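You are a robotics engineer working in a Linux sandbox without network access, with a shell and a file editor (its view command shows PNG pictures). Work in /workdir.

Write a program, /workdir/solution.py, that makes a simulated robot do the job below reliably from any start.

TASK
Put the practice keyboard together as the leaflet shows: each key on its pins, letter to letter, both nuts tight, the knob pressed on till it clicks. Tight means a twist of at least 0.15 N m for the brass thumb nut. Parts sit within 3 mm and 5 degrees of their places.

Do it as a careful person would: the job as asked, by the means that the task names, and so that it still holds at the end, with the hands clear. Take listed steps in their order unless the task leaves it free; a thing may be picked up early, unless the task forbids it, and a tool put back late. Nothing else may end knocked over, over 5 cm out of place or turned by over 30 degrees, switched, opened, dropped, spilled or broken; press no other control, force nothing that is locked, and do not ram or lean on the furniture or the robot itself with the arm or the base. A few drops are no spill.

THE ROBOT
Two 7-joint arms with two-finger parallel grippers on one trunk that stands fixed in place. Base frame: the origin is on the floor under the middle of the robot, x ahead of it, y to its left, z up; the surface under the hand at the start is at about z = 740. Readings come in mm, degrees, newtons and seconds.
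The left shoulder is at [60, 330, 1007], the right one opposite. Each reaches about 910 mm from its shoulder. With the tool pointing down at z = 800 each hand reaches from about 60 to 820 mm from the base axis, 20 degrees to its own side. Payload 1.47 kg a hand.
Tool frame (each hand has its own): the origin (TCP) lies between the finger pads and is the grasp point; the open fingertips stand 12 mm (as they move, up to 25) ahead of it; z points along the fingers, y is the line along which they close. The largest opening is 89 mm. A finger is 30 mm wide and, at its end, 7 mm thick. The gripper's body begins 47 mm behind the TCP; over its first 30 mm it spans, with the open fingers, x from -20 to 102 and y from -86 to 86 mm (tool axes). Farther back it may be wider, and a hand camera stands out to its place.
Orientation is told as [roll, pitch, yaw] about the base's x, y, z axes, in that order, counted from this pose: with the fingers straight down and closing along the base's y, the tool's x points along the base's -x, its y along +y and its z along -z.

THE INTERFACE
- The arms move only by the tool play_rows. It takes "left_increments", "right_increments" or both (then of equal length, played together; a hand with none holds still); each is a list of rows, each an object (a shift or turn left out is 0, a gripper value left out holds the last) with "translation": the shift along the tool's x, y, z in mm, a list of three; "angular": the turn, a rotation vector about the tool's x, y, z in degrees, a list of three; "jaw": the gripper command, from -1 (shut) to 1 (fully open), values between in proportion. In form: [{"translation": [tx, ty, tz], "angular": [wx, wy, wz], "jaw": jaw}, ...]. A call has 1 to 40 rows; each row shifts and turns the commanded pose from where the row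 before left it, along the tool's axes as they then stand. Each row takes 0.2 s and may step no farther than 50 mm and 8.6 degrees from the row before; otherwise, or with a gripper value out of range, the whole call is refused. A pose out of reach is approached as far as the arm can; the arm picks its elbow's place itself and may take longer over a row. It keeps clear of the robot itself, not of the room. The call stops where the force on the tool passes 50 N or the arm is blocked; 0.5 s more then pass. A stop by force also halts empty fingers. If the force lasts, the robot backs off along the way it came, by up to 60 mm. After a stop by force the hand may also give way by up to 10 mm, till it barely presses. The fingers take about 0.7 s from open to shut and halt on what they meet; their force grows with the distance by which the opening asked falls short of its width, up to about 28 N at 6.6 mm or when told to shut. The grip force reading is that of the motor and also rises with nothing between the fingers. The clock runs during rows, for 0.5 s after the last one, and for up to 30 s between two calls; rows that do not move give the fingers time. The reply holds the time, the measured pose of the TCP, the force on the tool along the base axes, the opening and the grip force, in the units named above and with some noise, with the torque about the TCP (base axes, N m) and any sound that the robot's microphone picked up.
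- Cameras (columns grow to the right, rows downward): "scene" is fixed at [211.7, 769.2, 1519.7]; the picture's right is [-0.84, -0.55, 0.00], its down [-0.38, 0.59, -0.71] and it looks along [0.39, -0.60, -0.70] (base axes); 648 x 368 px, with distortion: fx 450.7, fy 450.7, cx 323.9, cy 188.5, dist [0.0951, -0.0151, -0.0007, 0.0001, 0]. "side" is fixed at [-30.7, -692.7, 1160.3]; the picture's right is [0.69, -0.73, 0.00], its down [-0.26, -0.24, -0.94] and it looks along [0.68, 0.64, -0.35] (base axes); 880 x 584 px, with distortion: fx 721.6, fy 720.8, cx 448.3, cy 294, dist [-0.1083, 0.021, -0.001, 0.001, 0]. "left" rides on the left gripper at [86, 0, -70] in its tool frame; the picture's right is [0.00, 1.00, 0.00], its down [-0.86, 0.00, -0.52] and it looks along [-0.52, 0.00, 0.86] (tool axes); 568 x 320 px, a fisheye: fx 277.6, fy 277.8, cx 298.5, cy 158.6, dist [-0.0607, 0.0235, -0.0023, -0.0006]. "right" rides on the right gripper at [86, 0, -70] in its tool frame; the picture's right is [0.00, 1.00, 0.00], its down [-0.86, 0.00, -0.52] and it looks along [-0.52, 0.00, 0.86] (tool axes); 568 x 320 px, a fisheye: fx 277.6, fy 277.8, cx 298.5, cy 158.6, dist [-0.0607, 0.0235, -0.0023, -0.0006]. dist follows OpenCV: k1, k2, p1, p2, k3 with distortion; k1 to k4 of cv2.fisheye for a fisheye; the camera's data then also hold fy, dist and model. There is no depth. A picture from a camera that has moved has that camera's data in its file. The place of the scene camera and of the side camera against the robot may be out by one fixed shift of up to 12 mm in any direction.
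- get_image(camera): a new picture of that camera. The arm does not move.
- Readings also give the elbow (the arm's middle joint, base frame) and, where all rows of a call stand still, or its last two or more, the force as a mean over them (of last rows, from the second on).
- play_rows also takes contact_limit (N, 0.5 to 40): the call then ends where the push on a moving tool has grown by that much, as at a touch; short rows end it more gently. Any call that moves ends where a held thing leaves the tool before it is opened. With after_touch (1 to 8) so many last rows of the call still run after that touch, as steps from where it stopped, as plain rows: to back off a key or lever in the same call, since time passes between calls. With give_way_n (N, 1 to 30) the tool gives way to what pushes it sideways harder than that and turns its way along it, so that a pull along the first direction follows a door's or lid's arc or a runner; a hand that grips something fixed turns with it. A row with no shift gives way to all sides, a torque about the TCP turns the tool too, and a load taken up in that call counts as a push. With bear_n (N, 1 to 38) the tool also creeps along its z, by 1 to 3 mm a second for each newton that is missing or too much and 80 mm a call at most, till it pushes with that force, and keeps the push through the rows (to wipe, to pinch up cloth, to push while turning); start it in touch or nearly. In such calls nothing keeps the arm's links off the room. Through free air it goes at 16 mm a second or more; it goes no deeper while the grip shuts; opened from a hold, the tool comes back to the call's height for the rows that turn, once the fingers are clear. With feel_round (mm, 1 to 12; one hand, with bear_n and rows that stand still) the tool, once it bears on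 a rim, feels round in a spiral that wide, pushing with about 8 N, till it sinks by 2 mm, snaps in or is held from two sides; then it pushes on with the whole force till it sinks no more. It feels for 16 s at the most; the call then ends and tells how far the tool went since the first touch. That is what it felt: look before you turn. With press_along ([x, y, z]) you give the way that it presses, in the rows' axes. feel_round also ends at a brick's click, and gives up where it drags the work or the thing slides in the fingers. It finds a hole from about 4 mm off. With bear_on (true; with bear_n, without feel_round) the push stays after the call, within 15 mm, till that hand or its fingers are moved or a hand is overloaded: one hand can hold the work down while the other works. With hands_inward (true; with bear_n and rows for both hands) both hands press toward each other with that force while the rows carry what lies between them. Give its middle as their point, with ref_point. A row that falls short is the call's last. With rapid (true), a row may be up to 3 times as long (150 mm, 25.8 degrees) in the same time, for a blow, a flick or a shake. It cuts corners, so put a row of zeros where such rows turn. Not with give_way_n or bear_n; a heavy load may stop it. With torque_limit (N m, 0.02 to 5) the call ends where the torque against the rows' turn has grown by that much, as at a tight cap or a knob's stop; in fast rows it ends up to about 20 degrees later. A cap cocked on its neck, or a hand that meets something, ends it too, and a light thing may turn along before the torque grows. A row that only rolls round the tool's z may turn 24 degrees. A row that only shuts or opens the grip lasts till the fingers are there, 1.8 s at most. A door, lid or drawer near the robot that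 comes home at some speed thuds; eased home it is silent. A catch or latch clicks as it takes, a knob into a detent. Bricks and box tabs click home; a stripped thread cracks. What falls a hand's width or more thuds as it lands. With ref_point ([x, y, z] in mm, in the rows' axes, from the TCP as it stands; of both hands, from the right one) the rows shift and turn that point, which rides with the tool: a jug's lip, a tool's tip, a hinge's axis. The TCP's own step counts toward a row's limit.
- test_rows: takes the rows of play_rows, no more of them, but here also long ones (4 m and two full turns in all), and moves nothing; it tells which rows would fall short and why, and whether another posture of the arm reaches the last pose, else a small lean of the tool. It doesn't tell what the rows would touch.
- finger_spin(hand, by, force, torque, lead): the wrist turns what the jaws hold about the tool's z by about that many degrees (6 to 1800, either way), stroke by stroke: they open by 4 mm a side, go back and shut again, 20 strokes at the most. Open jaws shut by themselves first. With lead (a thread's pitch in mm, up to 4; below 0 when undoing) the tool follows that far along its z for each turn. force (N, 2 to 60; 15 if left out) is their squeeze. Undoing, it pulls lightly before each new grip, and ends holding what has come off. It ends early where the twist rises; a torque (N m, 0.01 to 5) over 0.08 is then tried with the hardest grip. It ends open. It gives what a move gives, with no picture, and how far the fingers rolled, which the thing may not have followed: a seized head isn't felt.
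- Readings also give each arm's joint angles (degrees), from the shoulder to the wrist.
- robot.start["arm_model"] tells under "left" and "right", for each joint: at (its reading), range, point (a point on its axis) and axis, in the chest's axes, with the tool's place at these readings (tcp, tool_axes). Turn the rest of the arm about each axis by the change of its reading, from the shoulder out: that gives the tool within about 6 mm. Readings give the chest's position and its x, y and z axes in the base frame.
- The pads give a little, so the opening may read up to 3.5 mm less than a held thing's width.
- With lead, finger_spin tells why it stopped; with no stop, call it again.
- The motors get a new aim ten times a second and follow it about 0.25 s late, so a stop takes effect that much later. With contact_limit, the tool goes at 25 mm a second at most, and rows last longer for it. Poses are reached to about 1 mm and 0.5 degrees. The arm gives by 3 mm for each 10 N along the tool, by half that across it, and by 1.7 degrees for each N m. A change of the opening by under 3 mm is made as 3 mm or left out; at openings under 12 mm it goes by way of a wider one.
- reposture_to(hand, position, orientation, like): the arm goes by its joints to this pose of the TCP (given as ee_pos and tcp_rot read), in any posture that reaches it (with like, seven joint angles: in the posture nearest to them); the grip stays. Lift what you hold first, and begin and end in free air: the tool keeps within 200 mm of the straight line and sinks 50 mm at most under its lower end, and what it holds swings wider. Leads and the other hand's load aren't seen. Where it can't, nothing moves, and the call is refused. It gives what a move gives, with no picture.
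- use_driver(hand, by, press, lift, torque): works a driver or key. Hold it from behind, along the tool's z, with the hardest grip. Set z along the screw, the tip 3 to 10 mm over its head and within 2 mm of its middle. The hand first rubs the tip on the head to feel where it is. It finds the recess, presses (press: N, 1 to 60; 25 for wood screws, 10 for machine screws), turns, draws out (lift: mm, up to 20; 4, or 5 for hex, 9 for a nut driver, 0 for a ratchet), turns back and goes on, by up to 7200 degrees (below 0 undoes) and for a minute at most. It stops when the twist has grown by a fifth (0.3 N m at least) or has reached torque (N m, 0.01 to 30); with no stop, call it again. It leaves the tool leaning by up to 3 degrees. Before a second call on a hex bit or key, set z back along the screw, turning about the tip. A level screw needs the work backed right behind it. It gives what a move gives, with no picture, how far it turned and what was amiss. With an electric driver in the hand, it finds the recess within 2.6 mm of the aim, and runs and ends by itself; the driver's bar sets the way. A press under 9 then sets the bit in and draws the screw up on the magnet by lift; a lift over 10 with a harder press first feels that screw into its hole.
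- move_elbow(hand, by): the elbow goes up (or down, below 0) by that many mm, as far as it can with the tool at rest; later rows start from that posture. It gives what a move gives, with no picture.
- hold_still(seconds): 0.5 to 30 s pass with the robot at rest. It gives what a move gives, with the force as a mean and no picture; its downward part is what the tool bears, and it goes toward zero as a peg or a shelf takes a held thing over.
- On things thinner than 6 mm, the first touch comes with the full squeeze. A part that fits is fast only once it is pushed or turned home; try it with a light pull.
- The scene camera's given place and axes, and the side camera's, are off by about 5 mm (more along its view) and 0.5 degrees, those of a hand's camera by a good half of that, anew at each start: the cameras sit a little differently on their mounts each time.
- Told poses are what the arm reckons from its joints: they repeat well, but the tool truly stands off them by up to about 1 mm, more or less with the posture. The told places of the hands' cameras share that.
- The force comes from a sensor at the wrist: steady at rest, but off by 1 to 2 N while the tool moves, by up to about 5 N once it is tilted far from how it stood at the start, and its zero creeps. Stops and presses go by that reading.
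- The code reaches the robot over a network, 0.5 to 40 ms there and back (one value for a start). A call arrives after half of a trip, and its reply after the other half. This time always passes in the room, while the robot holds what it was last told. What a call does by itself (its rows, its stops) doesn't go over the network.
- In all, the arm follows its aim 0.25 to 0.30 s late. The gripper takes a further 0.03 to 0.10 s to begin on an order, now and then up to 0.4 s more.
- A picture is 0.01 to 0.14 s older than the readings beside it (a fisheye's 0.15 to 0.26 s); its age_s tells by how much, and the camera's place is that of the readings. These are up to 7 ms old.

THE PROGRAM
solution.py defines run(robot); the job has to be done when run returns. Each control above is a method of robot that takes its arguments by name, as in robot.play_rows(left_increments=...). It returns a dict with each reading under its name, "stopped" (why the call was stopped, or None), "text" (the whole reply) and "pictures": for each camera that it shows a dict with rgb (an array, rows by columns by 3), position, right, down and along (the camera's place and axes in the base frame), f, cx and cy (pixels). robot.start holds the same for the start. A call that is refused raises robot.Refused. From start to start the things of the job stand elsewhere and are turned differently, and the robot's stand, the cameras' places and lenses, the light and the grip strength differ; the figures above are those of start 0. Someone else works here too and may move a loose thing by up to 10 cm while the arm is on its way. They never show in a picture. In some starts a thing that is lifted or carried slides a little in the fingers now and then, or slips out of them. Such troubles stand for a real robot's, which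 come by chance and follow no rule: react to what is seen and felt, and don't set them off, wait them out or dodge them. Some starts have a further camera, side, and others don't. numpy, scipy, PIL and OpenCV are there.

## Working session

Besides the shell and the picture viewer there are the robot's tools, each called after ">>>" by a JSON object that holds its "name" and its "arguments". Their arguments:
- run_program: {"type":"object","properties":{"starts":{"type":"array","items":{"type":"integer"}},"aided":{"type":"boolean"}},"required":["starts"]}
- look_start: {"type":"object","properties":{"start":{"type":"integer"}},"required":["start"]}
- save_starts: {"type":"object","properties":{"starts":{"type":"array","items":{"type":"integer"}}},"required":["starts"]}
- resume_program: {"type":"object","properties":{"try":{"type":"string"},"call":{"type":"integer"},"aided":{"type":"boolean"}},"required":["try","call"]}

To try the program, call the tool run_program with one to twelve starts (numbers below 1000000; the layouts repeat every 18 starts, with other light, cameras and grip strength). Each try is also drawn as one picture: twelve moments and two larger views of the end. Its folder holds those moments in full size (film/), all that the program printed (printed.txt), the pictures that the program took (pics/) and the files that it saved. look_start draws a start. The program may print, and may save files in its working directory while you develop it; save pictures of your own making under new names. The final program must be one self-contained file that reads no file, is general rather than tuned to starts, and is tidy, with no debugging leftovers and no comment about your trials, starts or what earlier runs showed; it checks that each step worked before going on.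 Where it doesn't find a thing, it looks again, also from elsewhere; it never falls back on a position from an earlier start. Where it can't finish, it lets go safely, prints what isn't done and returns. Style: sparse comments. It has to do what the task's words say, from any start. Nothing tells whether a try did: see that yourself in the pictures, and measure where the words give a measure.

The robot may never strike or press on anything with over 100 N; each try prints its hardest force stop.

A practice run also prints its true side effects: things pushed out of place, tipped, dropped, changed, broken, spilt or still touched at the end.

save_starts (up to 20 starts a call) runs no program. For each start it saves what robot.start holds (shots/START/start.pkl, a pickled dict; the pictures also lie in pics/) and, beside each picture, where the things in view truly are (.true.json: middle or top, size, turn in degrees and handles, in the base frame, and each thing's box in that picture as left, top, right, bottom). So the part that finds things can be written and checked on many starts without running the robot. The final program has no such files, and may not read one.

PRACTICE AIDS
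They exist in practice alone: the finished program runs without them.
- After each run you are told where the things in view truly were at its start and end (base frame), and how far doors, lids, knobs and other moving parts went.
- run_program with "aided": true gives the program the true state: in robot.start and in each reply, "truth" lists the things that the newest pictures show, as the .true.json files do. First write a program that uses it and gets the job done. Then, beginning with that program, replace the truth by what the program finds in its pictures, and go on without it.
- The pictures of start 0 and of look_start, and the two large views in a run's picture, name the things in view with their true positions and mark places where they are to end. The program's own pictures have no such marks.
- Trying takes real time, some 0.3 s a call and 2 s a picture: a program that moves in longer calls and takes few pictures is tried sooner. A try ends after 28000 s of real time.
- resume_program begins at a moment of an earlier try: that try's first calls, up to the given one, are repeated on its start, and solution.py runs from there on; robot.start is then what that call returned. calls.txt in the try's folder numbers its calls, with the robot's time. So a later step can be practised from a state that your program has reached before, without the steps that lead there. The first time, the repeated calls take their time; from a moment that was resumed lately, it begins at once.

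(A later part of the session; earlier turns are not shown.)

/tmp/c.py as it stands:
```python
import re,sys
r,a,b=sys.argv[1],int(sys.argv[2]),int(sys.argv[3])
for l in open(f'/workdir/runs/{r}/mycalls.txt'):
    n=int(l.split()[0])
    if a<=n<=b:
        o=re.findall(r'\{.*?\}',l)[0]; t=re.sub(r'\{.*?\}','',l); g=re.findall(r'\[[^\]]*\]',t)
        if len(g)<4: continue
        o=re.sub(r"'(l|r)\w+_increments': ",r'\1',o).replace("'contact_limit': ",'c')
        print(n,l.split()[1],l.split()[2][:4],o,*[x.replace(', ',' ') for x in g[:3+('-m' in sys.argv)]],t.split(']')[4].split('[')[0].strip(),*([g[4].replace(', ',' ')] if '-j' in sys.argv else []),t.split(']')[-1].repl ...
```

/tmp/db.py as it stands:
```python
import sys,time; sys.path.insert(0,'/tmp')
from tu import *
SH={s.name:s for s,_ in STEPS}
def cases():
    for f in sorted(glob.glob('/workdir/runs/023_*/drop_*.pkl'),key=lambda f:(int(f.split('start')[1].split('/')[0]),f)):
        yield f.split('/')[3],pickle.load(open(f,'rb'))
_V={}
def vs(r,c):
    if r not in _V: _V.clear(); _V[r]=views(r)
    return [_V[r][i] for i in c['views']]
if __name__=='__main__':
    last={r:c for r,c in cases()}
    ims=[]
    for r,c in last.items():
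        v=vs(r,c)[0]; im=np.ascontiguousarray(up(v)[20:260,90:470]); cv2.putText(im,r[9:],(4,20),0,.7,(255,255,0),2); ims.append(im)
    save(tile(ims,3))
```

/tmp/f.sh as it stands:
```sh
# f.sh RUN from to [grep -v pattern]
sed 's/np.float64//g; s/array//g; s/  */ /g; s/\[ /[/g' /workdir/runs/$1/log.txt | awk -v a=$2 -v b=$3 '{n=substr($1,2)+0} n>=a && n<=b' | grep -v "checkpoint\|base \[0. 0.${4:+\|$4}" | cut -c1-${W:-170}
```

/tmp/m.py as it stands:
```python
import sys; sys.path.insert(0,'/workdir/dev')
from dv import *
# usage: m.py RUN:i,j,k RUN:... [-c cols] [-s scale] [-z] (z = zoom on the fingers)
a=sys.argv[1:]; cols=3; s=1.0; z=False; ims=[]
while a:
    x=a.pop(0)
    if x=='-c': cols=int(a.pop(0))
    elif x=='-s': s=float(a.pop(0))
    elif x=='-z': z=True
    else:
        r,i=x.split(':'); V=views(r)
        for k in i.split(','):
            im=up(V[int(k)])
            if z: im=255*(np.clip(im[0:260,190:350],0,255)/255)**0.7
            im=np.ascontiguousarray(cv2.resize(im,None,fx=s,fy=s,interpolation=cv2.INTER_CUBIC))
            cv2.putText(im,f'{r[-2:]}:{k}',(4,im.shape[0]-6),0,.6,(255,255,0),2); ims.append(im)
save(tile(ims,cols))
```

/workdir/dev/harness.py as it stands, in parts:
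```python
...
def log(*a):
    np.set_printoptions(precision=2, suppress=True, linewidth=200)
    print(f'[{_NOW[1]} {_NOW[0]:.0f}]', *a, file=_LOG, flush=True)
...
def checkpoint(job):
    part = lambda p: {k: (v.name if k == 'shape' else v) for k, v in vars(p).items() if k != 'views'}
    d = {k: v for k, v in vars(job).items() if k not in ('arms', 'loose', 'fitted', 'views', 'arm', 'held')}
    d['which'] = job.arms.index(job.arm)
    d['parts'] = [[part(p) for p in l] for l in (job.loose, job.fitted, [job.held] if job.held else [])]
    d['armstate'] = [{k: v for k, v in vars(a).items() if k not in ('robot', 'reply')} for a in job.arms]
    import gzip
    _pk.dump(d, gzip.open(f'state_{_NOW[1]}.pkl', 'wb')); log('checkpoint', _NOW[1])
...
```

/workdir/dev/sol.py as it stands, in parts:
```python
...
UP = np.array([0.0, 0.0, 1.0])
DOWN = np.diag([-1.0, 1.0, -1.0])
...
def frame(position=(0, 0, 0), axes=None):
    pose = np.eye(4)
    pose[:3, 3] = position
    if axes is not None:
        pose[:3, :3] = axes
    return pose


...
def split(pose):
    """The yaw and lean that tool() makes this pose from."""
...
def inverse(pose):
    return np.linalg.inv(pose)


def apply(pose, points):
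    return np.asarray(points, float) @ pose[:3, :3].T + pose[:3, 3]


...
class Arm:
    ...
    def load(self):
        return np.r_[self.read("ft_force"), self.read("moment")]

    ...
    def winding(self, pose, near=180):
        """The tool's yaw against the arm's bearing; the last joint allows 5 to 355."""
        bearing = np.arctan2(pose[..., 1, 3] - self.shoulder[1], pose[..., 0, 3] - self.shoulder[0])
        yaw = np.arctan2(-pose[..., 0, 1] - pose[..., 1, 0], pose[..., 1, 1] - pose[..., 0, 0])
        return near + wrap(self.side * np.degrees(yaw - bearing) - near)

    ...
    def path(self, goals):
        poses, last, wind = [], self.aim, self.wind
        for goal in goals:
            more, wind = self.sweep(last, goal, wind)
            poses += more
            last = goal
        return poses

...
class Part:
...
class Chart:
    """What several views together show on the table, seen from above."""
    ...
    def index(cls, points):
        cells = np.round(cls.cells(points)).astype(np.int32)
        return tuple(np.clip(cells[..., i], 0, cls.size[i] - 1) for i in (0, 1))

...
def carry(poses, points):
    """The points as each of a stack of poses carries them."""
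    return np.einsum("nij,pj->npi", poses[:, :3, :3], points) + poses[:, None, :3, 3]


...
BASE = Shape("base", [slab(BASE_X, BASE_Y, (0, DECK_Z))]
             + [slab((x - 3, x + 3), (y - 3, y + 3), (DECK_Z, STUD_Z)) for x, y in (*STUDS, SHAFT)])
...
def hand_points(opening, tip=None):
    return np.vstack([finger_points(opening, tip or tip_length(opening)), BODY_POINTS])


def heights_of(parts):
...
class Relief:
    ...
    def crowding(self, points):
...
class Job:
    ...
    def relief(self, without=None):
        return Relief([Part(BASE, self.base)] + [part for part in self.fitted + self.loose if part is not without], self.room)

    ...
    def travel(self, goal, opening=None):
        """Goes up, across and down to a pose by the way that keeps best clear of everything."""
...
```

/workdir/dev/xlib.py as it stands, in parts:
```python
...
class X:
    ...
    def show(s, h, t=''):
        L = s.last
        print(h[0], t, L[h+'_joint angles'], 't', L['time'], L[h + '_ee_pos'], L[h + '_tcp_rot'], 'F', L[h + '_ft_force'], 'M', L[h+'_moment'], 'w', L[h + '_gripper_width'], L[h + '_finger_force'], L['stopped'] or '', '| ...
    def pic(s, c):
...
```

```bash
cd /workdir; python3 /tmp/c.py 027_start122 326 355 160 -j | grep -v get_; python3 /tmp/m.py -c 2 027_start122:50,51,52,53;  grep -n "eaflet" runs/027_start122/printed.txt | head
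```

```text
328 459.0 play {l40} [704.1 396.2 833.6] [9.1 -1.6 -92.9] [0.1 0.4 0.2] 60.0 0.0 [-0.2 36.6 -7.9 90.9 11.1 44.5 73.6] 
329 462.1 play {l13} [768.4 487.7 828.7] [0.0 -11.9 -12.0] [0.1 0.0 0.0] 60.0 0.0 [-2.5 54.5 -19.6 63.4 25.6 55.1 142.1] 
332 464.4 play {l1} [771.9 487.1 808.6] [0.0 -11.9 -12.0] [0.0 0.5 0.0] 34.8 0.0 [-2.8 56.9 -19.1 62.5 26.0 53.7 141.9] 
333 465.1 play {l1} [772.2 486.6 808.2] [0.0 -11.8 -12.0] [-0.1 0.0 0.0] 34.8 0.1 [-2.8 57.0 -19.1 62.4 26.0 53.7 142.0] 
334 466.6 play {l1} [776.0 485.9 789.1] [0.0 -11.8 -12.0] [-0.4 0.0 -0.1] 34.8 0.1 [-3.1 59.6 -18.7 60.8 26.4 52.6 142.0] 
335 468.9 play {l5, c4} [779.7 485.3 769.5] [0.0 -11.8 -12.0] [-0.1 0.0 0.0] 34.8 0.2 [-3.5 62.4 -18.2 58.7 26.7 51.7 142.1] 
336 469.8 play {l1} [779.8 485.5 770.7] [0.0 -11.8 -12.0] [0.0 0.3 0.5] 22.4 28.3 [-3.5 62.3 -18.3 58.7 26.6 51.9 142.2] 
337 470.7 play {l2} [779.3 485.3 782.6] [0.0 -11.8 -12.0] [0.1 -0.3 0.1] 22.4 28.1 [-3.4 61.2 -18.5 58.9 26.4 52.9 142.4] 
338 476.0 play {l23} [697.7 452.0 784.7] [-0.1 -12.1 -90.2] [0.0 0.2 -0.8] 22.4 27.9 [-11.6 49.9 -4.3 73.5 17.2 61.0 66.3] 
339 478.0 play {l10, c2} [697.5 452.1 773.7] [0.0 -12.2 -90.1] [0.1 0.5 0.4] 22.4 28.3 [-11.6 50.8 -4.2 73.8 17.5 59.8 66.1] stopped in row 7 (left hand): TOUCH; CP now lies on the row's line, as far along as the tool got
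340 478.9 play {l1} [697.5 452.1 773.7] [0.0 -12.2 -90.1] [0.1 0.3 0.0] 36.0 0.1 [-11.6 50.8 -4.2 73.8 17.5 59.8 66.1] 
341 479.6 play {l1} [696.9 460.5 811.6] [-0.1 -12.0 -90.0] [-0.2 0.7 -0.9] 36.0 0.0 [-12.1 47.9 -4.8 72.4 16.8 64.1 66.6] 
342 481.0 play {l4} [697.9 428.0 833.7] [0.2 0.1 -89.9] [0.0 -0.5 -0.5] 60.0 0.0 [-1.4 42.5 -10.3 78.8 8.0 59.3 77.0] 
345 483.3 play {l1} [699.2 428.2 806.8] [0.2 0.0 -90.4] [-0.4 0.1 0.2] 38.8 0.0 [-1.6 44.8 -9.9 79.5 8.4 56.2 76.3] 
346 484.0 play {l1} [699.1 428.2 806.8] [0.2 0.0 -90.4] [-0.2 0.2 0.2] 38.8 0.1 [-1.6 44.7 -9.9 79.5 8.4 56.2 76.3] 
347 485.5 play {l1} [699.4 427.9 787.7] [-0.1 0.0 -90.4] [0.2 -0.1 -0.1] 38.8 0.0 [-1.7 46.7 -9.7 79.4 8.7 54.7 76.2] 
348 487.6 play {l4, c4} [699.4 428.2 774.3] [-0.1 0.0 -90.4] [0.0 0.2 -0.3] 38.8 0.0 [-1.8 47.9 -9.6 79.6 8.9 53.3 76.1] 
349 488.5 play {l1} [699.4 428.1 773.4] [-0.1 0.0 -90.4] [-0.1 0.2 0.1] 22.4 28.4 [-1.8 48.0 -9.6 79.6 8.9 53.2 76.0] 
350 489.4 play {l2} [699.3 428.1 785.6] [-0.1 0.0 -90.4] [-0.1 -0.1 -0.9] 22.4 28.0 [-1.7 46.8 -9.8 79.5 8.7 54.5 76.1] 
351 498.1 play {l40} [538.4 77.7 869.6] [-0.2 0.1 14.7] [0.1 0.5 -0.5] 22.4 28.1 [-7.0 24.2 38.9 108.0 -18.3 54.0 -125.0] 
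352 500.2 play {l4} [529.6 58.1 830.9] [0.0 -0.1 0.2] [-0.2 0.0 -0.7] 22.4 27.8 [-6.8 29.8 41.2 109.0 -25.2 50.5 -132.8] 
355 502.7 play {l1} [528.6 57.1 829.9] [0.0 0.0 -0.4] [0.1 0.0 -0.4] 22.4 27.9 [-6.8 29.9 41.3 109.1 -25.4 50.3 -133.0] 
```

View /tmp/a.png

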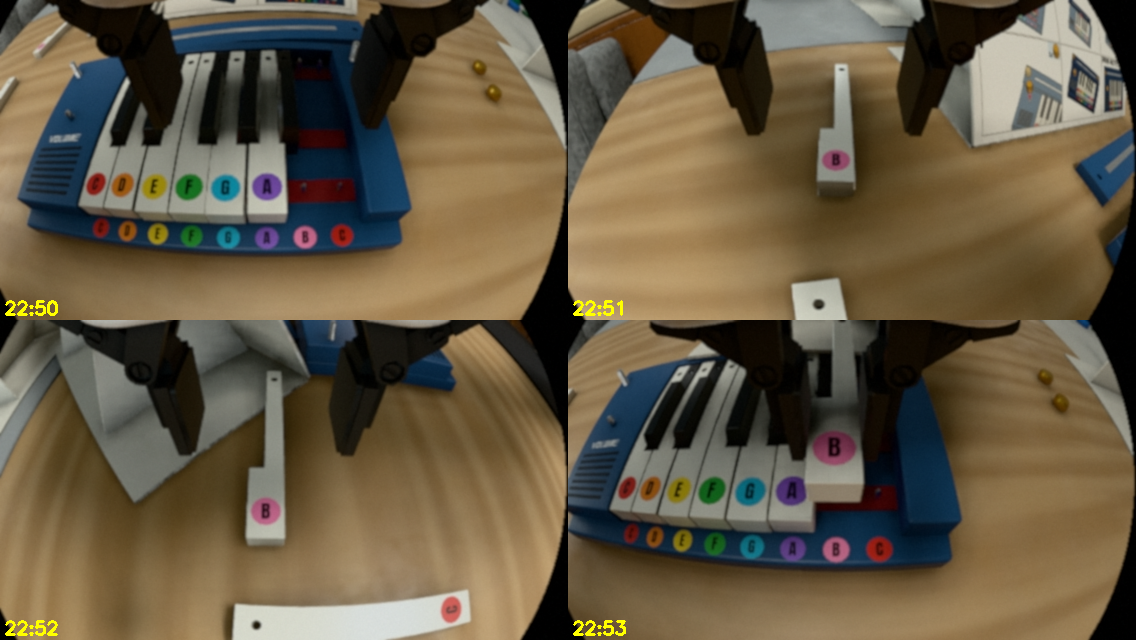

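```bash
cd /workdir/dev; cat > /tmp/rt.py <<'E'
import sys; sys.path.insert(0,'/tmp')
from db import *
import sol
sol.log=print
def state(r,n=0):
    S=sorted((int(re.findall(r'state_(\d+)',f)[0]),f) for f in glob.glob(f'/workdir/runs/{r}/state_*.pkl'))
    return pickle.load(gzip.open([f for c,f in S if c<=n][-1] if n else S[0][1]))
def job_of(s):
    j=Job.__new__(Job); j.arms=[Arm.__new__(Arm) for _ in range(2)]
    for a,st in zip(j.arms,s['armstate']): vars(a).update(st); a.reply={a.name+'_gripper_width':22.4}
    j.loose,j.fitted=[[Part(SH[p['shape']],p['pose']) for p in l] for l in s['parts'][:2]]
    j.base,j.room,j.held,j.arm=s['base'],s['room'],None,j.arms[s['which']]
    return j
if __name__=='__main__':
  s=state('027_start122',327); j=job_of(s); a=j.arm
  P=lambda p,r:frame(p,Rotation.from_euler('xyz',r,degrees=True).as_matrix()@DOWN)
  part=[p for p in j.loose if p.shape.name=='B'][0]; j.loose.remove(part); part.hold=inverse(part.pose)@P([779.8,485.5,770.7],[0,-11.8,-12]); j.held=part
  a.aim=P([779.3,485.3,782.6],[0,-11.8,-12]); a.wind=a.winding(a.aim,322); goal=P([697.7,452,786],[0,-12,-90])
  pts=np.vstack([hand_points(22.4),apply(inverse(part.hold),part.shape.edges.points[::2]-6*UP)])
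  got=[]; a.move=lambda *g,**k:got.extend(a.path(g)); a.lift_elbow=lambda:None
  j.travel(goal); sw=carry(np.array(got),pts); R=j.room[Chart.index(sw)]
  print(R.min(1).round(),j.relief().crowding(sw).round(),sw[np.arange(len(sw)),R.argmin(1)].round()[::3])
  room=j.room; im=np.dstack([(room<0)*200+(room<15)*50,np.clip(room*2,0,255),np.clip(room*2,0,255)]).astype(np.uint8)
  im[heights_of(j.loose+[Part(BASE,j.base)])>0]=(90,90,90); im[Chart.index(sw.reshape(-1,3))]=(255,255,0)
  cv2.imwrite('/tmp/a.png',im[::-1,::-1,::-1])
E
python3 /tmp/rt.py
```

```text
travel left 128 2 [697.7 452.  786. ]
[ 69.  69.  69.  69.  63.  53.  38.  25.  11.  -4. -15. -19.  -2.  17.  38.  57.  78.  90.  96.  96.  96.  96.  96.] [ 0.  0.  0.  0.  0.  0.  0.  0.  0. 21. 71. 94. 16.  0.  0.  0.  0.  0.  0.  0.  0.  0.  0.] [[911. 445. 761.]
 [911. 445. 830.]
 [893. 411. 829.]
 [846. 369. 826.]
 [799. 344. 840.]
 [740. 317. 832.]
 [698. 346. 830.]
 [698. 346. 764.]]
```

View /tmp/a.png

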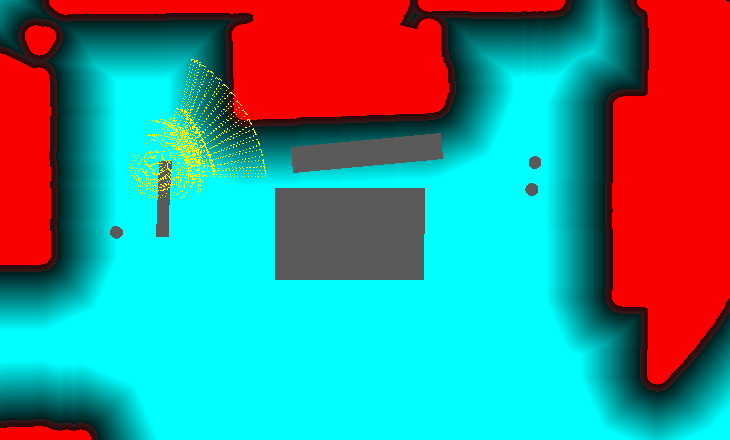

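```bash
cd /workdir; for f in runs/02[17]_start*/log.txt; do grep -B1 -A1 "travel" $f | awk -v r=$(echo $f | cut -d/ -f2 | cut -c10-) '/travel/{t=$0; getline n; split(n,a," "); split(p,b," "); print r, t, "|", b[3], ">", a[3]; p=n; next}{p=$0}' ; done | sed 's/  */ /g' | cut -c1-100
```

```text
100 [50 65] travel right 162 3 [ 599.3 -358.11 838.93] | plan > view
100 [463 857] travel right 187 4 [ 849.29 -168.49 820.78] | fetch > view
100 [471 874] travel right 152 2 [ 580.7 -130.07 787.1 ] | gripped > elbow
102 [264 484] travel right 455 2 [454. 24. 787.13] | elbow > laid
102 [340 637] travel left 750 4 [881.76 284.89 937.48] | checkpoint > view
102 [343 644] travel left 731 4 [741.76 284.89 937.48] | view > view
102 [346 649] travel left 257 3 [805.71 253.67 937.48] | view > elbow
102 [350 656] travel left 257 3 [571.96 492.41 840.68] | parts > view
102 [379 747] travel right 454 2 [454. -0. 787.13] | elbow > laid
104 [89 131] travel right 159 2 [ 504.77 -307.7 838.78] | plan > view
104 [310 477] travel left 143 2 [698. 451.73 786.12] | gripped > laid
105 [116 193] travel right 440 3 [ 663.11 -381.88 838.77] | plan > view
105 [123 205] travel right 118 3 [561.61 43.36 834.7 ] | gripped > elbow
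105 [387 648] travel left 291 3 [719.13 296.52 833.17] | plan > view
105 [394 661] travel left 298 3 [529.29 -15.49 831.2 ] | gripped > view
108 [430 816] travel right 161 4 [462.41 -7.64 788.08] | gripped > laid
109 [152 232] travel left 214 3 [780.6 81.8 821.97] | fetch > view
109 [159 244] travel left 214 3 [ 571.67 -123.28 790.26] | gripped > elbow
110 [291 481] travel right 208 4 [719.51 -85.19 832.97] | plan > view
110 [483 945] travel right 338 3 [ 755.67 -121.44 828.87] | fetch > view
110 [490 961] travel right 108 2 [599.26 -96.73 785.08] | gripped > laid
112 [185 251] travel right 252 3 [ 732.94 -344.86 832.91] | plan > view
112 [195 268] travel right 263 3 [529.2 123.47 831.94] | gripped > elbow
112 [306 447] travel left 130 3 [819.37 325.08 824.89] | fetch > view
113 [342 493] travel left 323 4 [767.91 395.86 833.58] | plan > view
113 [352 511] travel left 330 4 [530.09 -17.05 830.07] | gripped > view
117 [119 169] travel right 191 3 [ 728.54 -363.47 838.53] | plan > view
117 [128 187] travel right 198 3 [562.33 69.46 833.14] | gripped > TROUBLE
117 [133 192] travel right 236 4 [ 749.79 -345.02 937.48] | checkpoint > view
117 [137 203] travel right 107 3 [ 609.79 -345.02 937.48] | view > view
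117 [140 208] travel right 104 3 [ 672.4 -318.08 937.48] | view > view
118 [50 62] travel right 130 3 [ 597.43 -357.99 838.83] | plan > view
118 [514 926] travel right 188 4 [ 849.7 -170.86 819.85] | fetch > view
118 [524 947] travel right 160 2 [ 580.56 -129.55 787.05] | gripped > elbow
122 [92 120] travel right 143 2 [ 506.58 -306.98 838.84] | plan > view
122 [337 471] travel left 140 2 [698. 451.65 786.25] | gripped > laid
122 [659 994] travel left 176 4 [744.69 77.1 937.48] | checkpoint > view
122 [687 1046] travel left 161 4 [742.89 74.3 937.48] | checkpoint > view
122 [716 1096] travel left 161 4 [741.89 73.8 937.48] | checkpoint > view
123 [121 185] travel right 440 3 [ 661.7 -381.85 838.63] | plan > view
123 [130 199] travel right 118 3 [562.45 43.02 833.21] | gripped > view
123 [403 604] travel left 267 3 [718.75 296.36 833.54] | plan > view
123 [412 620] travel left 276 3 [529.85 -16.04 830.5 ] | gripped > view
```

```bash
cd /workdir; ls runs/027_start122/film | tr '\n' ' '; cat > /tmp/df.py <<'E'
import sys,glob,cv2,numpy as np
ims=[]
for r in sorted(sum((glob.glob(f'/workdir/runs/{a}_start*') for a in sys.argv[1:]),[])):
    F=sorted(f for f in glob.glob(r+'/film/*.*g'))
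    F=[f for f in F if cv2.imread(f).shape==cv2.imread(F[0]).shape][:12]
    a,b=cv2.imread(F[0]),cv2.imread(F[-1]); g=lambda x:cv2.cvtColor(x,cv2.COLOR_BGR2GRAY)
    im=np.dstack([g(b),g(b),g(a)]); h,w=im.shape[:2]
    im=cv2.resize(im[:int(h*.62),int(w*.15):int(w*.85)],(300,160),interpolation=cv2.INTER_AREA); cv2.putText(im,r.split('start')[1],(2,150),0,.5,(0,255,255),2); ims.append(im)
while len(ims)%4: ims.append(0*ims[0])
cv2.imwrite('/tmp/a.png',np.vstack([np.hstack(ims[i:i+4]) for i in range(0,len(ims),4)]))
E
python3 /tmp/df.py 021 027
```

```text
00_0s.png 01_47s.png 02_93s.png 03_146s.png 04_219s.png 05_352s.png 06_488s.png 07_710s.png 08_838s.png 09_1034s.png 10_1264s.png 11_1616s.png Traceback (most recent call last):
  File "/tmp/df.py", line 6, in <module>
    a,b=cv2.imread(F[0]),cv2.imread(F[-1]); g=lambda x:cv2.cvtColor(x,cv2.COLOR_BGR2GRAY)
                   ~^^^
IndexError: list index out of range
```

View /tmp/a.png

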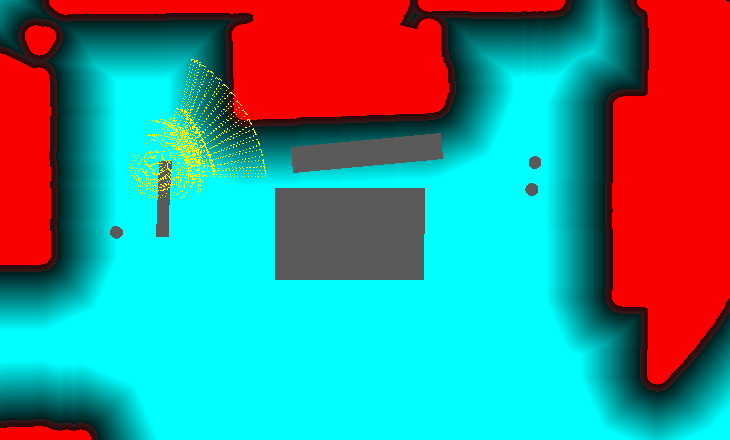

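```bash
cd /workdir; sed -i "s/^    a,b=cv2/    if not F: print('none',r); continue\n    a,b=cv2/" /tmp/df.py; python3 /tmp/df.py 021 027 | cut -c20- | tr '\n' ' '; df -h /workdir | tail -1
```

```text
021_start100 021_start101 021_start102 021_start103 021_start104 021_start105 021_start106 021_start107 021_start108 021_start109 021_start110 021_start111 /dev/vda        252G  6.5G   75G   8% /
```

View /tmp/a.png

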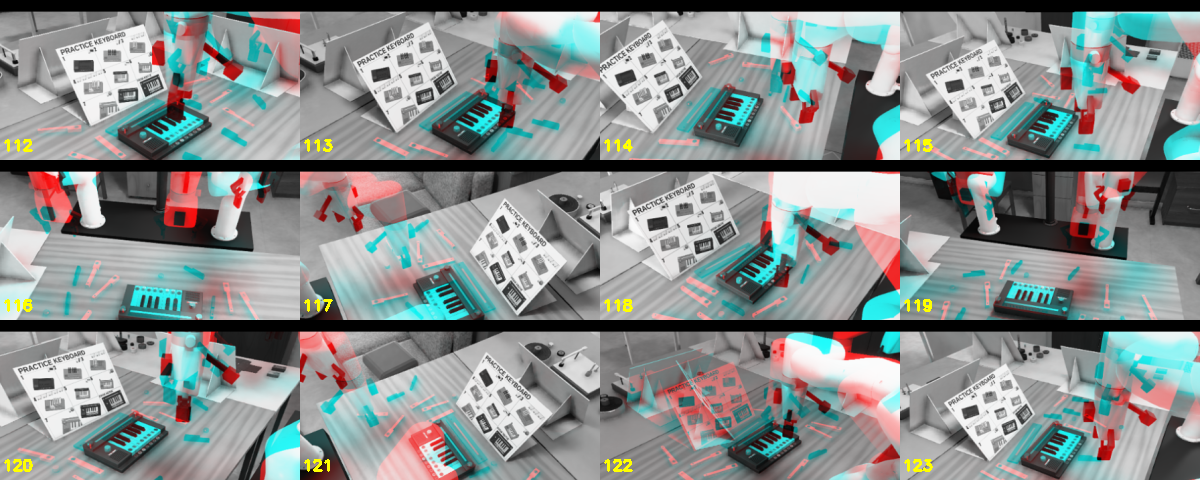

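```bash
cd /workdir; W=130 sh /tmp/f.sh 027_start122 354 392 "view" | cut -c1-110 | head -16; echo; W=130 sh /tmp/f.sh 027_start122 420 492 "xx" | grep -v "ways\|parts\|plan" ; echo; W=130 sh /tmp/f.sh 027_start118 255 280 "xx"; W=130 sh /tmp/f.sh 027_start118 316 335 "xx"; echo;  W=130 sh /tmp/f.sh 027_start118 585 607 "xx"; W=130 sh /tmp/f.sh 027_start118 643 662 "xx"
```

```text
[354 501] held [-0.79 -0.36 1.53 -0.05 0.66 0.53] 55 0.71 dot 23 22.4
[354 501] base [0.19 -0.05 0.25 -0. 0. 0.02] 234 69 0 0.9 [0.05 0.05 0.02]
[359 507] down 13.1 [-0.87 0.03 -13.05 -0. -0.2 -0.1 ] [0. 0.3 0.2 -0.05 -0.06 0. ]
[365 512] down 10.9 [-0.91 0.93 -10.85 -0. -0.2 -0. ] [0. 0.3 0.1 -0.04 -0.03 -0.01]
[368 515] down 10.6 [0.09 0.32 -10.55 -0. -0.2 -0. ] [0.1 0.3 0.1 -0.06 -0.06 -0.01]
[374 520] down 9.9 [0.09 0.22 -9.85 -0. -0.2 -0. ] [-0.2 0.1 -0.3 -0.01 -0.02 0. ]
[380 526] down 8.2 [0.19 0.52 -8.15 0.1 -0.3 -0.1 ] [0.4 0.1 0.4 -0.03 -0.04 0. ]
[384 529] down 7.2 [-0.01 -0.44 -7.15 -0.2 -0.4 -0.01] [-0.1 0.1 0.3 0.01 -0.03 0.01]
[388 533] down 8.3 [-0.82 -0.4 -8.25 0.1 0. 0.1 ] [-0.1 0.1 0.9 0.03 0.05 -0.01]
[391 536] down 6.6 [0.29 0.12 -6.55 0.1 0. -0.1 ] [-0.3 0.1 0.2 0. -0.07 0.01]
[392 536] TROUBLE the B did not go down [527.1 56.8 813. ]

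[422 576] down -0.1 [0.01 -0.2 0.1 -0.2 -0.2 -0.11] [0.3 -0.3 -0.4 0.05 0.06 -0.01]
[427 580] view 59 left
[427 580] base [-0.17 -0.19 0.3 -0. 0. 0.03] 235 70 0 0.86 [0.06 0.05 0.02]
[427 580] seated B [0.15 -0.02 -0.27 0.15 0. -0.07] 0.5 131 0.89 dot 17
[431 592] view 60 left
[431 592] take high C 0 0.95 0 [-0.4 0.02 0.25 -0. 0. -0.06]
[436 597] gripped 0.0 22.4 [0.5 -0.37 1.22 0.2 0.1 -0.18]
[441 612] view 61 left
[441 612] held [-0.09 -0.37 -0.14 -0.07 0.2 -0.05] 39 0.78 dot 23 22.4
[441 612] base [0.02 0.03 0.24 -0. 0. -0.01] 258 46 0 0.89 [0.06 0.05 0.02]
[446 617] down 13.0 [-0.28 -0.53 -12.99 -0.2 -0.6 0.1 ] [-0.2 0.1 0.3 0. -0.05 0. ]
[452 622] down 12.3 [-0.03 -0.43 -12.29 -0.1 -0.4 0.1 ] [0.4 -0.4 -0.2 0.06 0.07 -0.01]
[458 628] down 10.2 [-0.24 -0.53 -10.19 0. -0.1 -0.3 ] [-0.2 -0.1 -0.1 0.02 -0.02 -0.01]
[464 633] down 8.1 [-0.14 -0.13 -8.09 0.1 -0.3 -0.3 ] [-0.3 -0.1 -0.3 0.02 -0.04 -0.01]
[470 638] down 5.2 [-1.15 0.27 -5.19 0.2 -0.3 -0.3 ] [-0.4 -0.3 0.3 0.08 -0.11 0.01]
[474 642] down 4.5 [-0.85 0.21 -4.49 0.2 -0.4 -0.1 ] [-0.5 0.4 0.7 -0.02 -0.13 0.01]
[480 647] down 3.3 [-0.54 0.44 -3.29 0. -0.5 0.4 ] [0.1 -0.4 -0.4 0.06 0.02 -0.01]
[485 651] view 62 left
[485 651] base [-0.16 -0.13 0.24 -0. 0. 0.03] 245 70 0 0.85 [0.07 0.06 0.02]
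[485 651] seated high C [0.47 0.07 15.99 5.33 0.09 -0.97] 23.1 124 0.84 dot 20
[485 651] NOT SEATED
[488 654] view 63 left
[488 654] base [0.21 -0.05 0. -0. -0. -0.05] 245 70 0 0.85 [0.1 0.03 0.02]
[488 654] seated high C [0.17 -0.26 5.59 -4.06 0.07 -0.22] 11.0 49 0.33 dot 20
[488 654] NOT SEATED
[491 660] pressed 3 False [-0.26 -0.31 -10.66 -0.1 0.3 -0.17] [-0.3 0.2 0. -0.03 -0.05 -0.01]
[492 661] TROUBLE the high C is not on its pins [527.2 33.9 831.4]

[259 393] gripped 0.0 22.4 [-0.29 -0.34 0.41 0.2 0. 0.07]
[264 408] view 41 left
[264 408] held [-1.18 -0.79 2.19 -0.07 1.05 -0.42] 62 0.9 dot 18 22.4
[264 408] base [-1.33 -2.02 0.4 0. 0. 0.51] 19 43 0 0.23 [0.14 0.15 0.06]
[264 408] base [0.7 2.21 4.96 -0. -0. 0.94] 146 66 0 0.87 [0.05 0.05 0.02]
[268 414] down 3.2 [-1.14 0.28 -3.18 -0.2 -0.3 0.02] [0.9 0.5 0.6 -0.1 0. 0.01]
[273 417] view 42 left
[273 417] base [0.09 -0.11 4.7 -0. -0. -0.03] 159 70 0 0.89 [0.05 0.05 0.02]
[273 417] seated E [-0.05 -0.32 5.36 0.12 -0.03 0.03] 5.5 129 0.88 dot 24
[273 417] NOT SEATED
[276 420] view 43 left
[276 420] base [-0.08 -0.3 4.23 -0. 0. -0.04] 124 69 0 0.88 [0.07 0.03 0.02]
[276 420] seated E [-0.17 -0.06 4.16 0.9 0.01 -0.13] 5.3 137 0.93 dot 22
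[276 420] NOT SEATED
[279 428] pressed 3 False [-1.17 0.07 -3.06 0.16 0.07 0.14] [-0.2 0.5 0.7 -0.09 -0.05 0. ]
[280 428] TROUBLE the E is not on its pins [530.1 100. 823.7]
[318 516] view 54 left
[318 516] base [-0.44 0.02 0.34 -0. -0. 0.03] 158 67 0 0.88 [0.05 0.04 0.02]
[321 522] pressed 3 False [-0.26 -0.05 1.74 -0.09 0.09 -0.01] [-0.3 0.6 1. -0.1 -0.06 -0.01]
[326 525] view 55 left
[326 525] base [-0.1 -0.26 0.5 -0. 0. -0.01] 156 70 0 0.88 [0.04 0.03 0.02]
[326 525] seated E [-0.07 -0.36 0.35 -0.54 -0.01 0.14] 1.2 127 0.86 dot 24
[326 525] plan F 0 [799.4 -316.52 748.18] left 1030 38.5
[326 525] fetch F right 50 [0. -67.77 30.2 ] (-89.99999999999999, ([12., 0.])) [458. -96. 740.] -120
[330 538] view 56 right
[330 538] take F 0 0.97 0 [-1.05 0.76 0.22 -0. 0. -0.12]
[335 543] gripped 0.0 22.4 [-1.3 -0.6 0.54 0.08 -0.2 0.09]

[586 1066] down 5.6 [0.02 -0.14 -5.63 0. 0.1 -0.06] [0. 0.3 0.5 -0.02 -0.04 -0.01]
[587 1068] borne 6.228163884055448 [0.2 1.2 3.4 -0.02 0.01 -0.01]
[589 1071] free 12.728163884055448 [0.1 0.3 -0.3 -0.04 0. 0. ]
[594 1079] down 5.3 [0.16 0.33 -5.33 -0.1 0.1 0.14] [0.2 0.1 0.5 -0.02 -0.01 -0.01]
[595 1082] borne 3.628163884055425 [-7. 0.7 3.6 -0.07 -0.01 0.04]
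[597 1084] caught 3.628163884055425 [-4.5 0.8 1.9 -0.1 -0.03 0.03]
[598 1146] spun [-0.69 1.05 -7.6 0.24 -0.22 -49.46] 35.6 None [':', '1090.0', 'strokes:', '7']
[599 1216] spun [-2.14 1.54 -14.5 0.7 0.02 139.64] 36.0 it turns too hard, or the strokes slip, at about 0.04 N m [':', '759.0', '
[604 1225] view 84 left
[604 1225] base [3.31 0.74 0.17 -0. 0. -0.45] 20 27 0 0.92 [0.42 0.1 0.05]
[604 1225] seated nut [-0.01 0.02 2.11 -0. 0. -0. ] 2.1 5 0.08 dot 0
[604 1225] NOT SEATED
[607 1228] view 85 left
[607 1228] base [-0.01 0.45 0.15 -0. 0. 0.67] 0 38 0 0.97 [3. 0.57 0.29]
[607 1228] base [-0.01 0.48 0.15 -0. 0. 0.69] 0 38 0 0.97 [3. 0.57 0.29]
[607 1228] base [-0.07 2.35 0. -0. 0. 1.65] 0 33 21 0.39 [3. 0.12 0.04]
[607 1228] base [-5.34 2.28 0. -0. 0. 1.64] 0 38 24 0.42 [0.25 0.08 0.04]
[607 1228] seated nut [-0.38 0.26 3.22 -0. 0. -0. ] 3.3 6 0.09 dot 0
[607 1228] NOT SEATED
[607 1228] TROUBLE the nut did not come tight [631.4 213.7 883.8]
[646 1300] view 96 left
[646 1300] base [-0.57 0.11 -0.21 -0. 0. -0.06] 254 62 0 0.97 [0.16 0.06 0.03]
[651 1321] spun [-0.92 -0.34 -4. 0.12 0.04 -141.77] 35.6 the twist at the wrist rose to the torque asked for [':', '260.0', 'strok
[656 1328] view 97 left
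[656 1328] base [1.53 0.23 0.02 -0. 0. 0.16] 14 25 0 1.0 [0.43 0.1 0.06]
[656 1328] base [1.54 0.23 0.02 -0. 0. 0.16] 14 25 0 1.0 [0.43 0.1 0.06]
[656 1328] base [0.58 0.87 0. 0. 0. 0.33] 8 24 89 0.78 [0.23 0.05 0.04]
[656 1328] seated nut [0.68 -0.22 0.28 -0. 0. -0.01] 0.8 50 0.75 dot 0
[656 1328] plan knob 0 [539.82 351.22 748.7 ] left 5 39.6
[659 1331] view 98 left
[659 1331] take knob 0 0.96 0.57 [-0.35 0.3 0.03 0. 0. -1.04]
```

```bash
cd /workdir; python3 /tmp/c.py 027_start118 259 280 100 -j | grep -v get_ | head -12; grep " base " runs/027_start118/log.txt | sed -n '12,26p' | cut -c1-80; python3 /tmp/m.py -c 2 027_start122:61,62,63,58 027_start118:41,42
```

```text
259 393.2 play {l1} [492.2 400.8 773.4] [-0.2 0.0 0.8] [-0.4 0.4 0.8] 22.4 27.6 [-141.4 -21.4 133.6 134.3 28.6 34.0 150.7] 
260 394.2 play {l2} [491.9 401.0 785.5] [-0.2 0.0 0.9] [-0.2 0.4 -0.1] 22.4 28.5 [-139.2 -19.5 130.9 134.4 26.2 35.5 152.4] 
261 402.9 play {l40} [518.4 190.5 868.7] [-0.1 0.3 106.3] [-0.2 0.5 0.1] 22.4 27.9 [-131.6 -10.4 147.6 123.4 7.7 47.8 -62.5] 
262 406.9 play {l17} [530.2 101.7 830.9] [-0.1 0.0 -0.7] [-0.2 0.7 0.2] 22.4 27.6 [-131.7 -21.7 156.1 114.7 12.3 45.9 -163.4] 
265 408.7 play {l1} [532.1 98.9 830.0] [-0.1 0.1 0.3] [-0.2 0.7 -0.1] 22.4 27.6 [-131.6 -22.3 156.0 114.0 12.6 46.1 -162.4] 
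266 409.5 play {l1} [531.4 100.1 828.5] [-0.2 0.1 0.3] [-0.4 0.6 0.2] 22.4 27.8 [-131.6 -22.3 156.0 114.3 12.7 45.9 -162.5] 
267 410.2 play {l1} [531.7 99.2 829.6] [0.1 -0.3 0.3] [-0.2 0.6 -0.1] 22.4 27.4 [-131.1 -22.3 155.7 114.3 12.2 45.7 -162.0] 
268 413.6 play {l14, c3} [532.9 99.6 806.4] [0.2 -0.3 0.3] [0.9 0.5 0.6] 22.4 28.0 [-131.4 -25.1 156.1 114.7 14.3 42.9 -163.5] stopped in row 14 (left hand): TOUCH; CP now lies on the row's line, as far along as the tool got
269 414.6 play {l1} [532.2 98.8 806.6] [0.2 -0.2 0.3] [-0.4 0.4 0.5] 28.8 0.1 [-131.2 -25.0 156.0 114.8 14.2 42.8 -163.4] 
270 415.4 play {l1} [531.7 99.3 827.0] [0.1 -0.3 0.3] [-0.4 0.6 0.1] 28.8 0.1 [-130.1 -22.7 154.7 114.5 13.0 45.4 -162.6] 
271 416.2 play {l1} [531.8 99.8 855.9] [0.3 -0.1 0.3] [-0.5 0.6 0.1] 80.4 0.0 [-128.7 -20.0 152.8 113.0 11.4 49.7 -161.6] 
274 419.2 play {l7} [566.7 93.2 854.5] [-0.1 0.1 35.1] [-0.2 0.5 0.3] 80.4 0.1 [-127.1 -27.5 148.2 104.1 17.9 53.3 -131.7] 
[224 332] base [-0.04 -0.16  0.76 -0.   -0.   -0.06] 127 70 0 0.99 [0.07 0.05 0.
[238 360] base [ 0.87 -0.09 -0.14  0.    0.   -0.88] 134 69 0 0.92 [0.06 0.04 0.
[248 370] base [-0.17  0.05 -0.43  0.    0.    0.01] 140 70 0 0.9 [0.05 0.05 0.0
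[264 408] base [-1.33 -2.02  0.4   0.    0.    0.51] 19 43 0 0.23 [0.14 0.15 0.0
[264 408] base [ 0.7   2.21  4.96 -0.   -0.    0.94] 146 66 0 0.87 [0.05 0.05 0.
[273 417] base [ 0.09 -0.11  4.7  -0.   -0.   -0.03] 159 70 0 0.89 [0.05 0.05 0.
[276 420] base [-0.08 -0.3   4.23 -0.    0.   -0.04] 124 69 0 0.88 [0.07 0.03 0.
[306 477] base [-1.06 -1.43  0.1  -0.   -0.   -0.05] 174 70 0 0.95 [0.06 0.08 0.
[318 516] base [-0.44  0.02  0.34 -0.   -0.    0.03] 158 67 0 0.88 [0.05 0.04 0.
[326 525] base [-0.1  -0.26  0.5  -0.    0.   -0.01] 156 70 0 0.88 [0.04 0.03 0.
[352 570] base [ 0.88  0.34 -0.01  0.    0.   -0.82] 169 69 0 0.89 [0.04 0.04 0.
[361 579] base [ 0.05  0.47  0.08  0.    0.   -0.06] 177 66 0 0.87 [0.04 0.05 0.
[377 613] base [-1.26 -0.51  0.44 -0.   -0.    0.94] 190 54 0 0.84 [0.04 0.04 0.
[387 624] base [ 0.46 -0.12  0.61 -0.   -0.   -0.  ] 198 58 0 0.83 [0.04 0.05 0.
[399 640] base [-0.37 -0.01  0.53 -0.   -0.    0.06] 207 62 0 0.85 [0.04 0.04 0.
```

View /tmp/a.png

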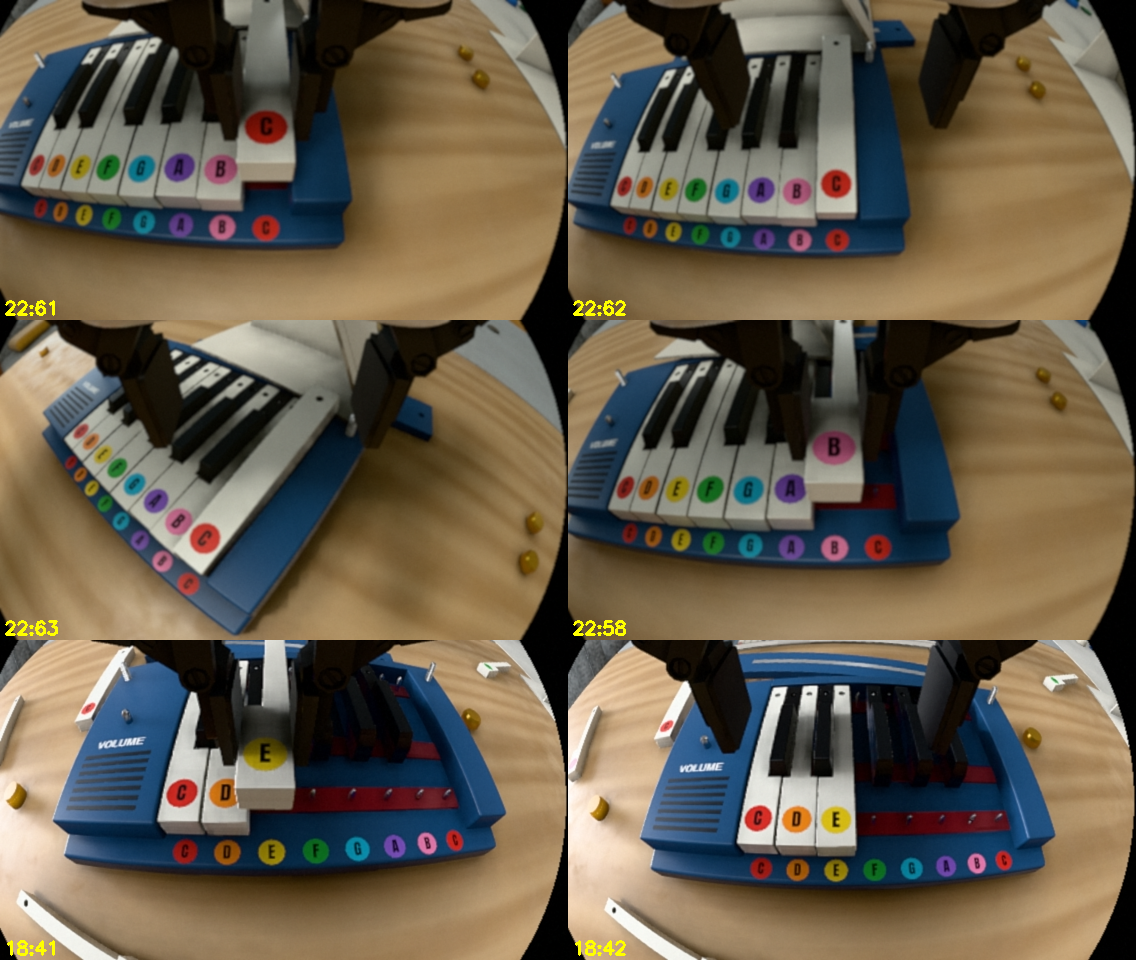

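```bash
cd /workdir; cat > /tmp/j1.py <<'E'
import re,glob,sys,numpy as np
rows=[]
for run in sorted(sum((glob.glob(f'/workdir/runs/{a}_start*') for a in sys.argv[1:]),[])):
    J={};last=None;st={'l':0,'r':0};ev=[]
    for l in open(run+'/mycalls.txt'):
        n=int(l.split()[0]); o=re.findall(r'\{.*?\}',l)[0]; g=re.findall(r'\[[^\]]*\]',re.sub(r'\{.*?\}','',l))
        if len(g)>=6:
            last=eval(g[4]); h='l' if 'left' in o else 'r'; f=abs(last[0])>80
            if f!=st[h]: ev.append(f"{h}{'+' if f else '-'}{n}"+(str([round(x) for x in eval(g[0])]).replace(' ','') if f else '')); st[h]=f
        J[n]=last
    print(run.split('start')[1],*ev)
    for l in open(run+'/log.txt'):
        m=re.match(r'\[(\d+) \d+\] base \[(.*?)\] (\d+) \d+ \d+ ([\d.]+)',l)
        if m and int(m[3])>100 and float(m[4])>.6: rows.append((abs(J[int(m[1])][0]),*np.abs([float(x) for x in m[2].split()])[[0,1,2,5]]))
R=np.array(rows)
for a,b in((0,15),(15,30),(30,60),(60,90),(90,120),(120,180)):
    s=R[(R[:,0]>=a)&(R[:,0]<b)]
    if len(s): print(a,b,len(s),np.median(s[:,1:],0).round(2),s[:,1:].max(0).round(2))
E
python3 /tmp/j1.py 021 027 | cut -c1-200
```

```text
100 r+1[320,-340,1090] r-71 r+72[421,-30,837] r-93 l+239[463,393,872] l-304 l+478[576,-121,826]
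101 l+2[506,90,939] l-12 r+38[501,95,880] r-41 r+407[514,-156,844] l+422[577,-120,827]
102 l+148[562,-120,839] l-254 l+261[328,332,1081]
103 l+2[506,91,938] l-12
104 l+2[506,90,938] l-110 l+118[561,159,830] l-186 l+423[601,-72,826]
105 l+464[431,-122,833]
106 r+36[505,100,881] r-39 r+91[429,42,838] r-94 l+250[423,373,832] l-257
107 r+36[503,45,881] r-39
108 l+438[458,-1,828]
109 r+36[502,98,876] r-39 l+160[572,-123,790] l-161 l+246[448,508,873] l-315 l+317[404,23,833]
110 l+2[507,90,939] l-149 l+317[394,386,788] l-348 l+349[358,109,772] l-355 l+356[371,64,937]
111 r+36[503,93,876] r-39 l+313[413,234,773] l-315 l+316[529,55,831]
112 r+36[509,95,876] r-39 r+95[394,-52,838] r-104 r+117[403,142,839] r-126
113 r+36[503,94,884] r-39 r+95[422,40,840] r-104 r+117[441,115,841] r-118 l+445[555,-121,828]
114 r+73[448,-148,840] r-78
115 l+228[342,442,851] l-230
116 r+552[564,-180,847]
117
118 r+36[506,97,875] r-39 r+70[420,-29,838] r-79 l+250[463,394,873] l-285 l+531[578,-119,824] l-612
119 l+2[506,90,938] l-12 r+37[502,94,878] r-40 r+430[515,-154,843] r-447
120 l+170[562,-122,841] l-388
121 l+11[334,88,938] l-14 r+37[501,41,881] r-40
122 l+812[601,-72,828]
123 r+37[505,93,878] r-40 l+488[460,-120,831]
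0 15 291 [0.15 0.16 0.27 0.02] [1.68 1.93 1.37 0.94]
15 30 209 [0.18 0.19 0.2  0.03] [6.51 1.65 1.11 0.82]
30 60 126 [0.15 0.15 0.14 0.02] [1.7  1.95 0.67 0.88]
60 90 1 [0.03 0.05 0.05 0.03] [0.03 0.05 0.05 0.03]
90 120 5 [0.12 0.4  0.08 0.03] [1.24 0.45 0.31 0.55]
120 180 111 [0.2  0.18 0.25 0.03] [2.71 2.21 4.96 1.01]
```

```bash
cd /workdir; for s in 112 119; do python3 /tmp/c.py 027_start$s 1 12 30 -j | grep play; done; python3 /tmp/c.py 027_start112 29 39 30 -j | grep play; python3 /tmp/c.py 027_start118 283 287 200 -j
```

```text
1 2.2 play {r8} [320.2 -340.5 1090.0] [0.2 0.2 -28.0] [0.3 0.2 -0.1] 88.8 0.1 [55.4 -55.3 -31.5 130.2 -25.6 99.6 -120.4] 
2 3.9 play {l6} [505.9 89.9 938.2] [0.0 0.0 -0.2] [-0.5 -0.4 0.0] 88.8 0.1 [40.4 8.7 -12.7 111.5 2.2 60.0 -153.5] 
5 6.9 play {l5} [511.9 61.4 820.7] [0.2 -4.7 0.3] [-0.2 0.1 0.5] 88.8 0.1 [41.3 19.8 -10.1 118.8 1.2 37.9 -148.7] 
8 11.8 play {l15} [507.7 33.7 869.0] [-0.2 0.0 90.0] [0.2 -0.2 -0.3] 88.8 0.2 [56.4 20.4 -25.1 109.6 10.6 52.0 -63.8] 
11 17.0 play {l16} [332.6 138.2 938.0] [-0.3 5.9 0.0] [0.0 -0.4 -0.1] 88.8 0.2 [58.2 -22.9 -23.3 141.8 -5.6 64.1 -140.4] 
1 2.2 play {r8} [320.2 -339.9 1090.4] [0.0 0.1 -28.0] [-0.3 0.0 0.5] 88.7 0.1 [56.7 -55.8 -31.9 130.1 -26.2 100.1 -119.4] 
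2 4.0 play {l6} [506.5 90.0 937.7] [0.1 0.1 0.1] [0.2 -0.4 -0.1] 88.7 0.1 [143.9 -23.7 -107.5 110.3 -25.1 64.6 -133.6] 
5 7.0 play {l5} [500.4 64.4 838.1] [0.1 -4.7 0.1] [0.0 0.1 0.3] 88.7 0.0 [156.1 -29.8 -120.0 118.6 -39.2 48.2 -120.9] 
8 12.2 play {l16} [496.8 36.9 886.0] [-0.3 0.0 90.0] [-0.2 0.0 0.1] 88.7 0.0 [160.5 -28.2 -119.5 110.1 -29.1 58.5 -36.0] 
11 17.4 play {l16} [332.9 138.8 937.3] [-0.1 5.9 0.0] [0.2 -0.3 0.0] 88.7 0.1 [103.6 -46.8 -59.9 139.5 -35.4 75.8 -113.8] 
29 35.5 play {l6} [319.7 340.4 1091.0] [-0.2 -0.2 27.9] [0.2 0.2 0.2] 88.8 0.0 [26.6 -45.6 -17.5 131.9 -12.4 92.1 -138.5] 
30 38.6 play {r13} [506.2 90.4 938.1] [-0.2 0.1 -0.3] [0.1 -0.1 0.4] 88.8 0.0 [73.7 36.5 -42.9 80.5 24.9 72.9 -150.7] 
33 41.6 play {r5} [513.5 67.2 828.9] [-0.1 -4.9 0.2] [-0.2 0.0 0.5] 88.8 0.1 [76.1 39.5 -41.3 96.8 28.0 51.1 -155.2] 
36 46.7 play {r16} [508.8 94.9 876.5] [0.2 0.0 -90.1] [0.0 -0.2 0.2] 88.8 0.1 [82.1 47.4 -55.9 83.9 40.4 70.0 -68.8] 
39 51.9 play {r15} [773.0 -196.6 935.9] [3.7 -6.4 -5.0] [-0.3 0.2 -0.3] 88.8 0.2 [22.6 59.0 -35.6 39.7 33.0 80.4 -174.8] 
284 434.6 play {l7} [459.3 200.3 1040.3] [0.1 -0.2 0.3] [-0.4 0.6 0.1] 0.0 22.2 [-123.4 14.4 145.6 117.1 -8.5 74.9 -154.4] 
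285 438.4 repo {'hand': 'left', 'position': [460.0, 200.0, 1040.0], 'orientation': [0, 0, 90], 'like': [0, 0, 0, 105, 0, 75, -70]} [459.5 199.8 1040.0] [-0.2 0.0 90.0] [-0.4 0.4 0.4] 0.0 21.5 [7.9 -11.7 9.2 117.2 1.8 74.2 -73.5] 
286 442.3 play {l16} [593.9 99.9 937.5] [-0.1 6.1 0.0] [-0.4 0.5 0.5] 88.8 0.0 [10.2 28.5 16.0 83.5 -5.1 74.5 -153.7] 
```

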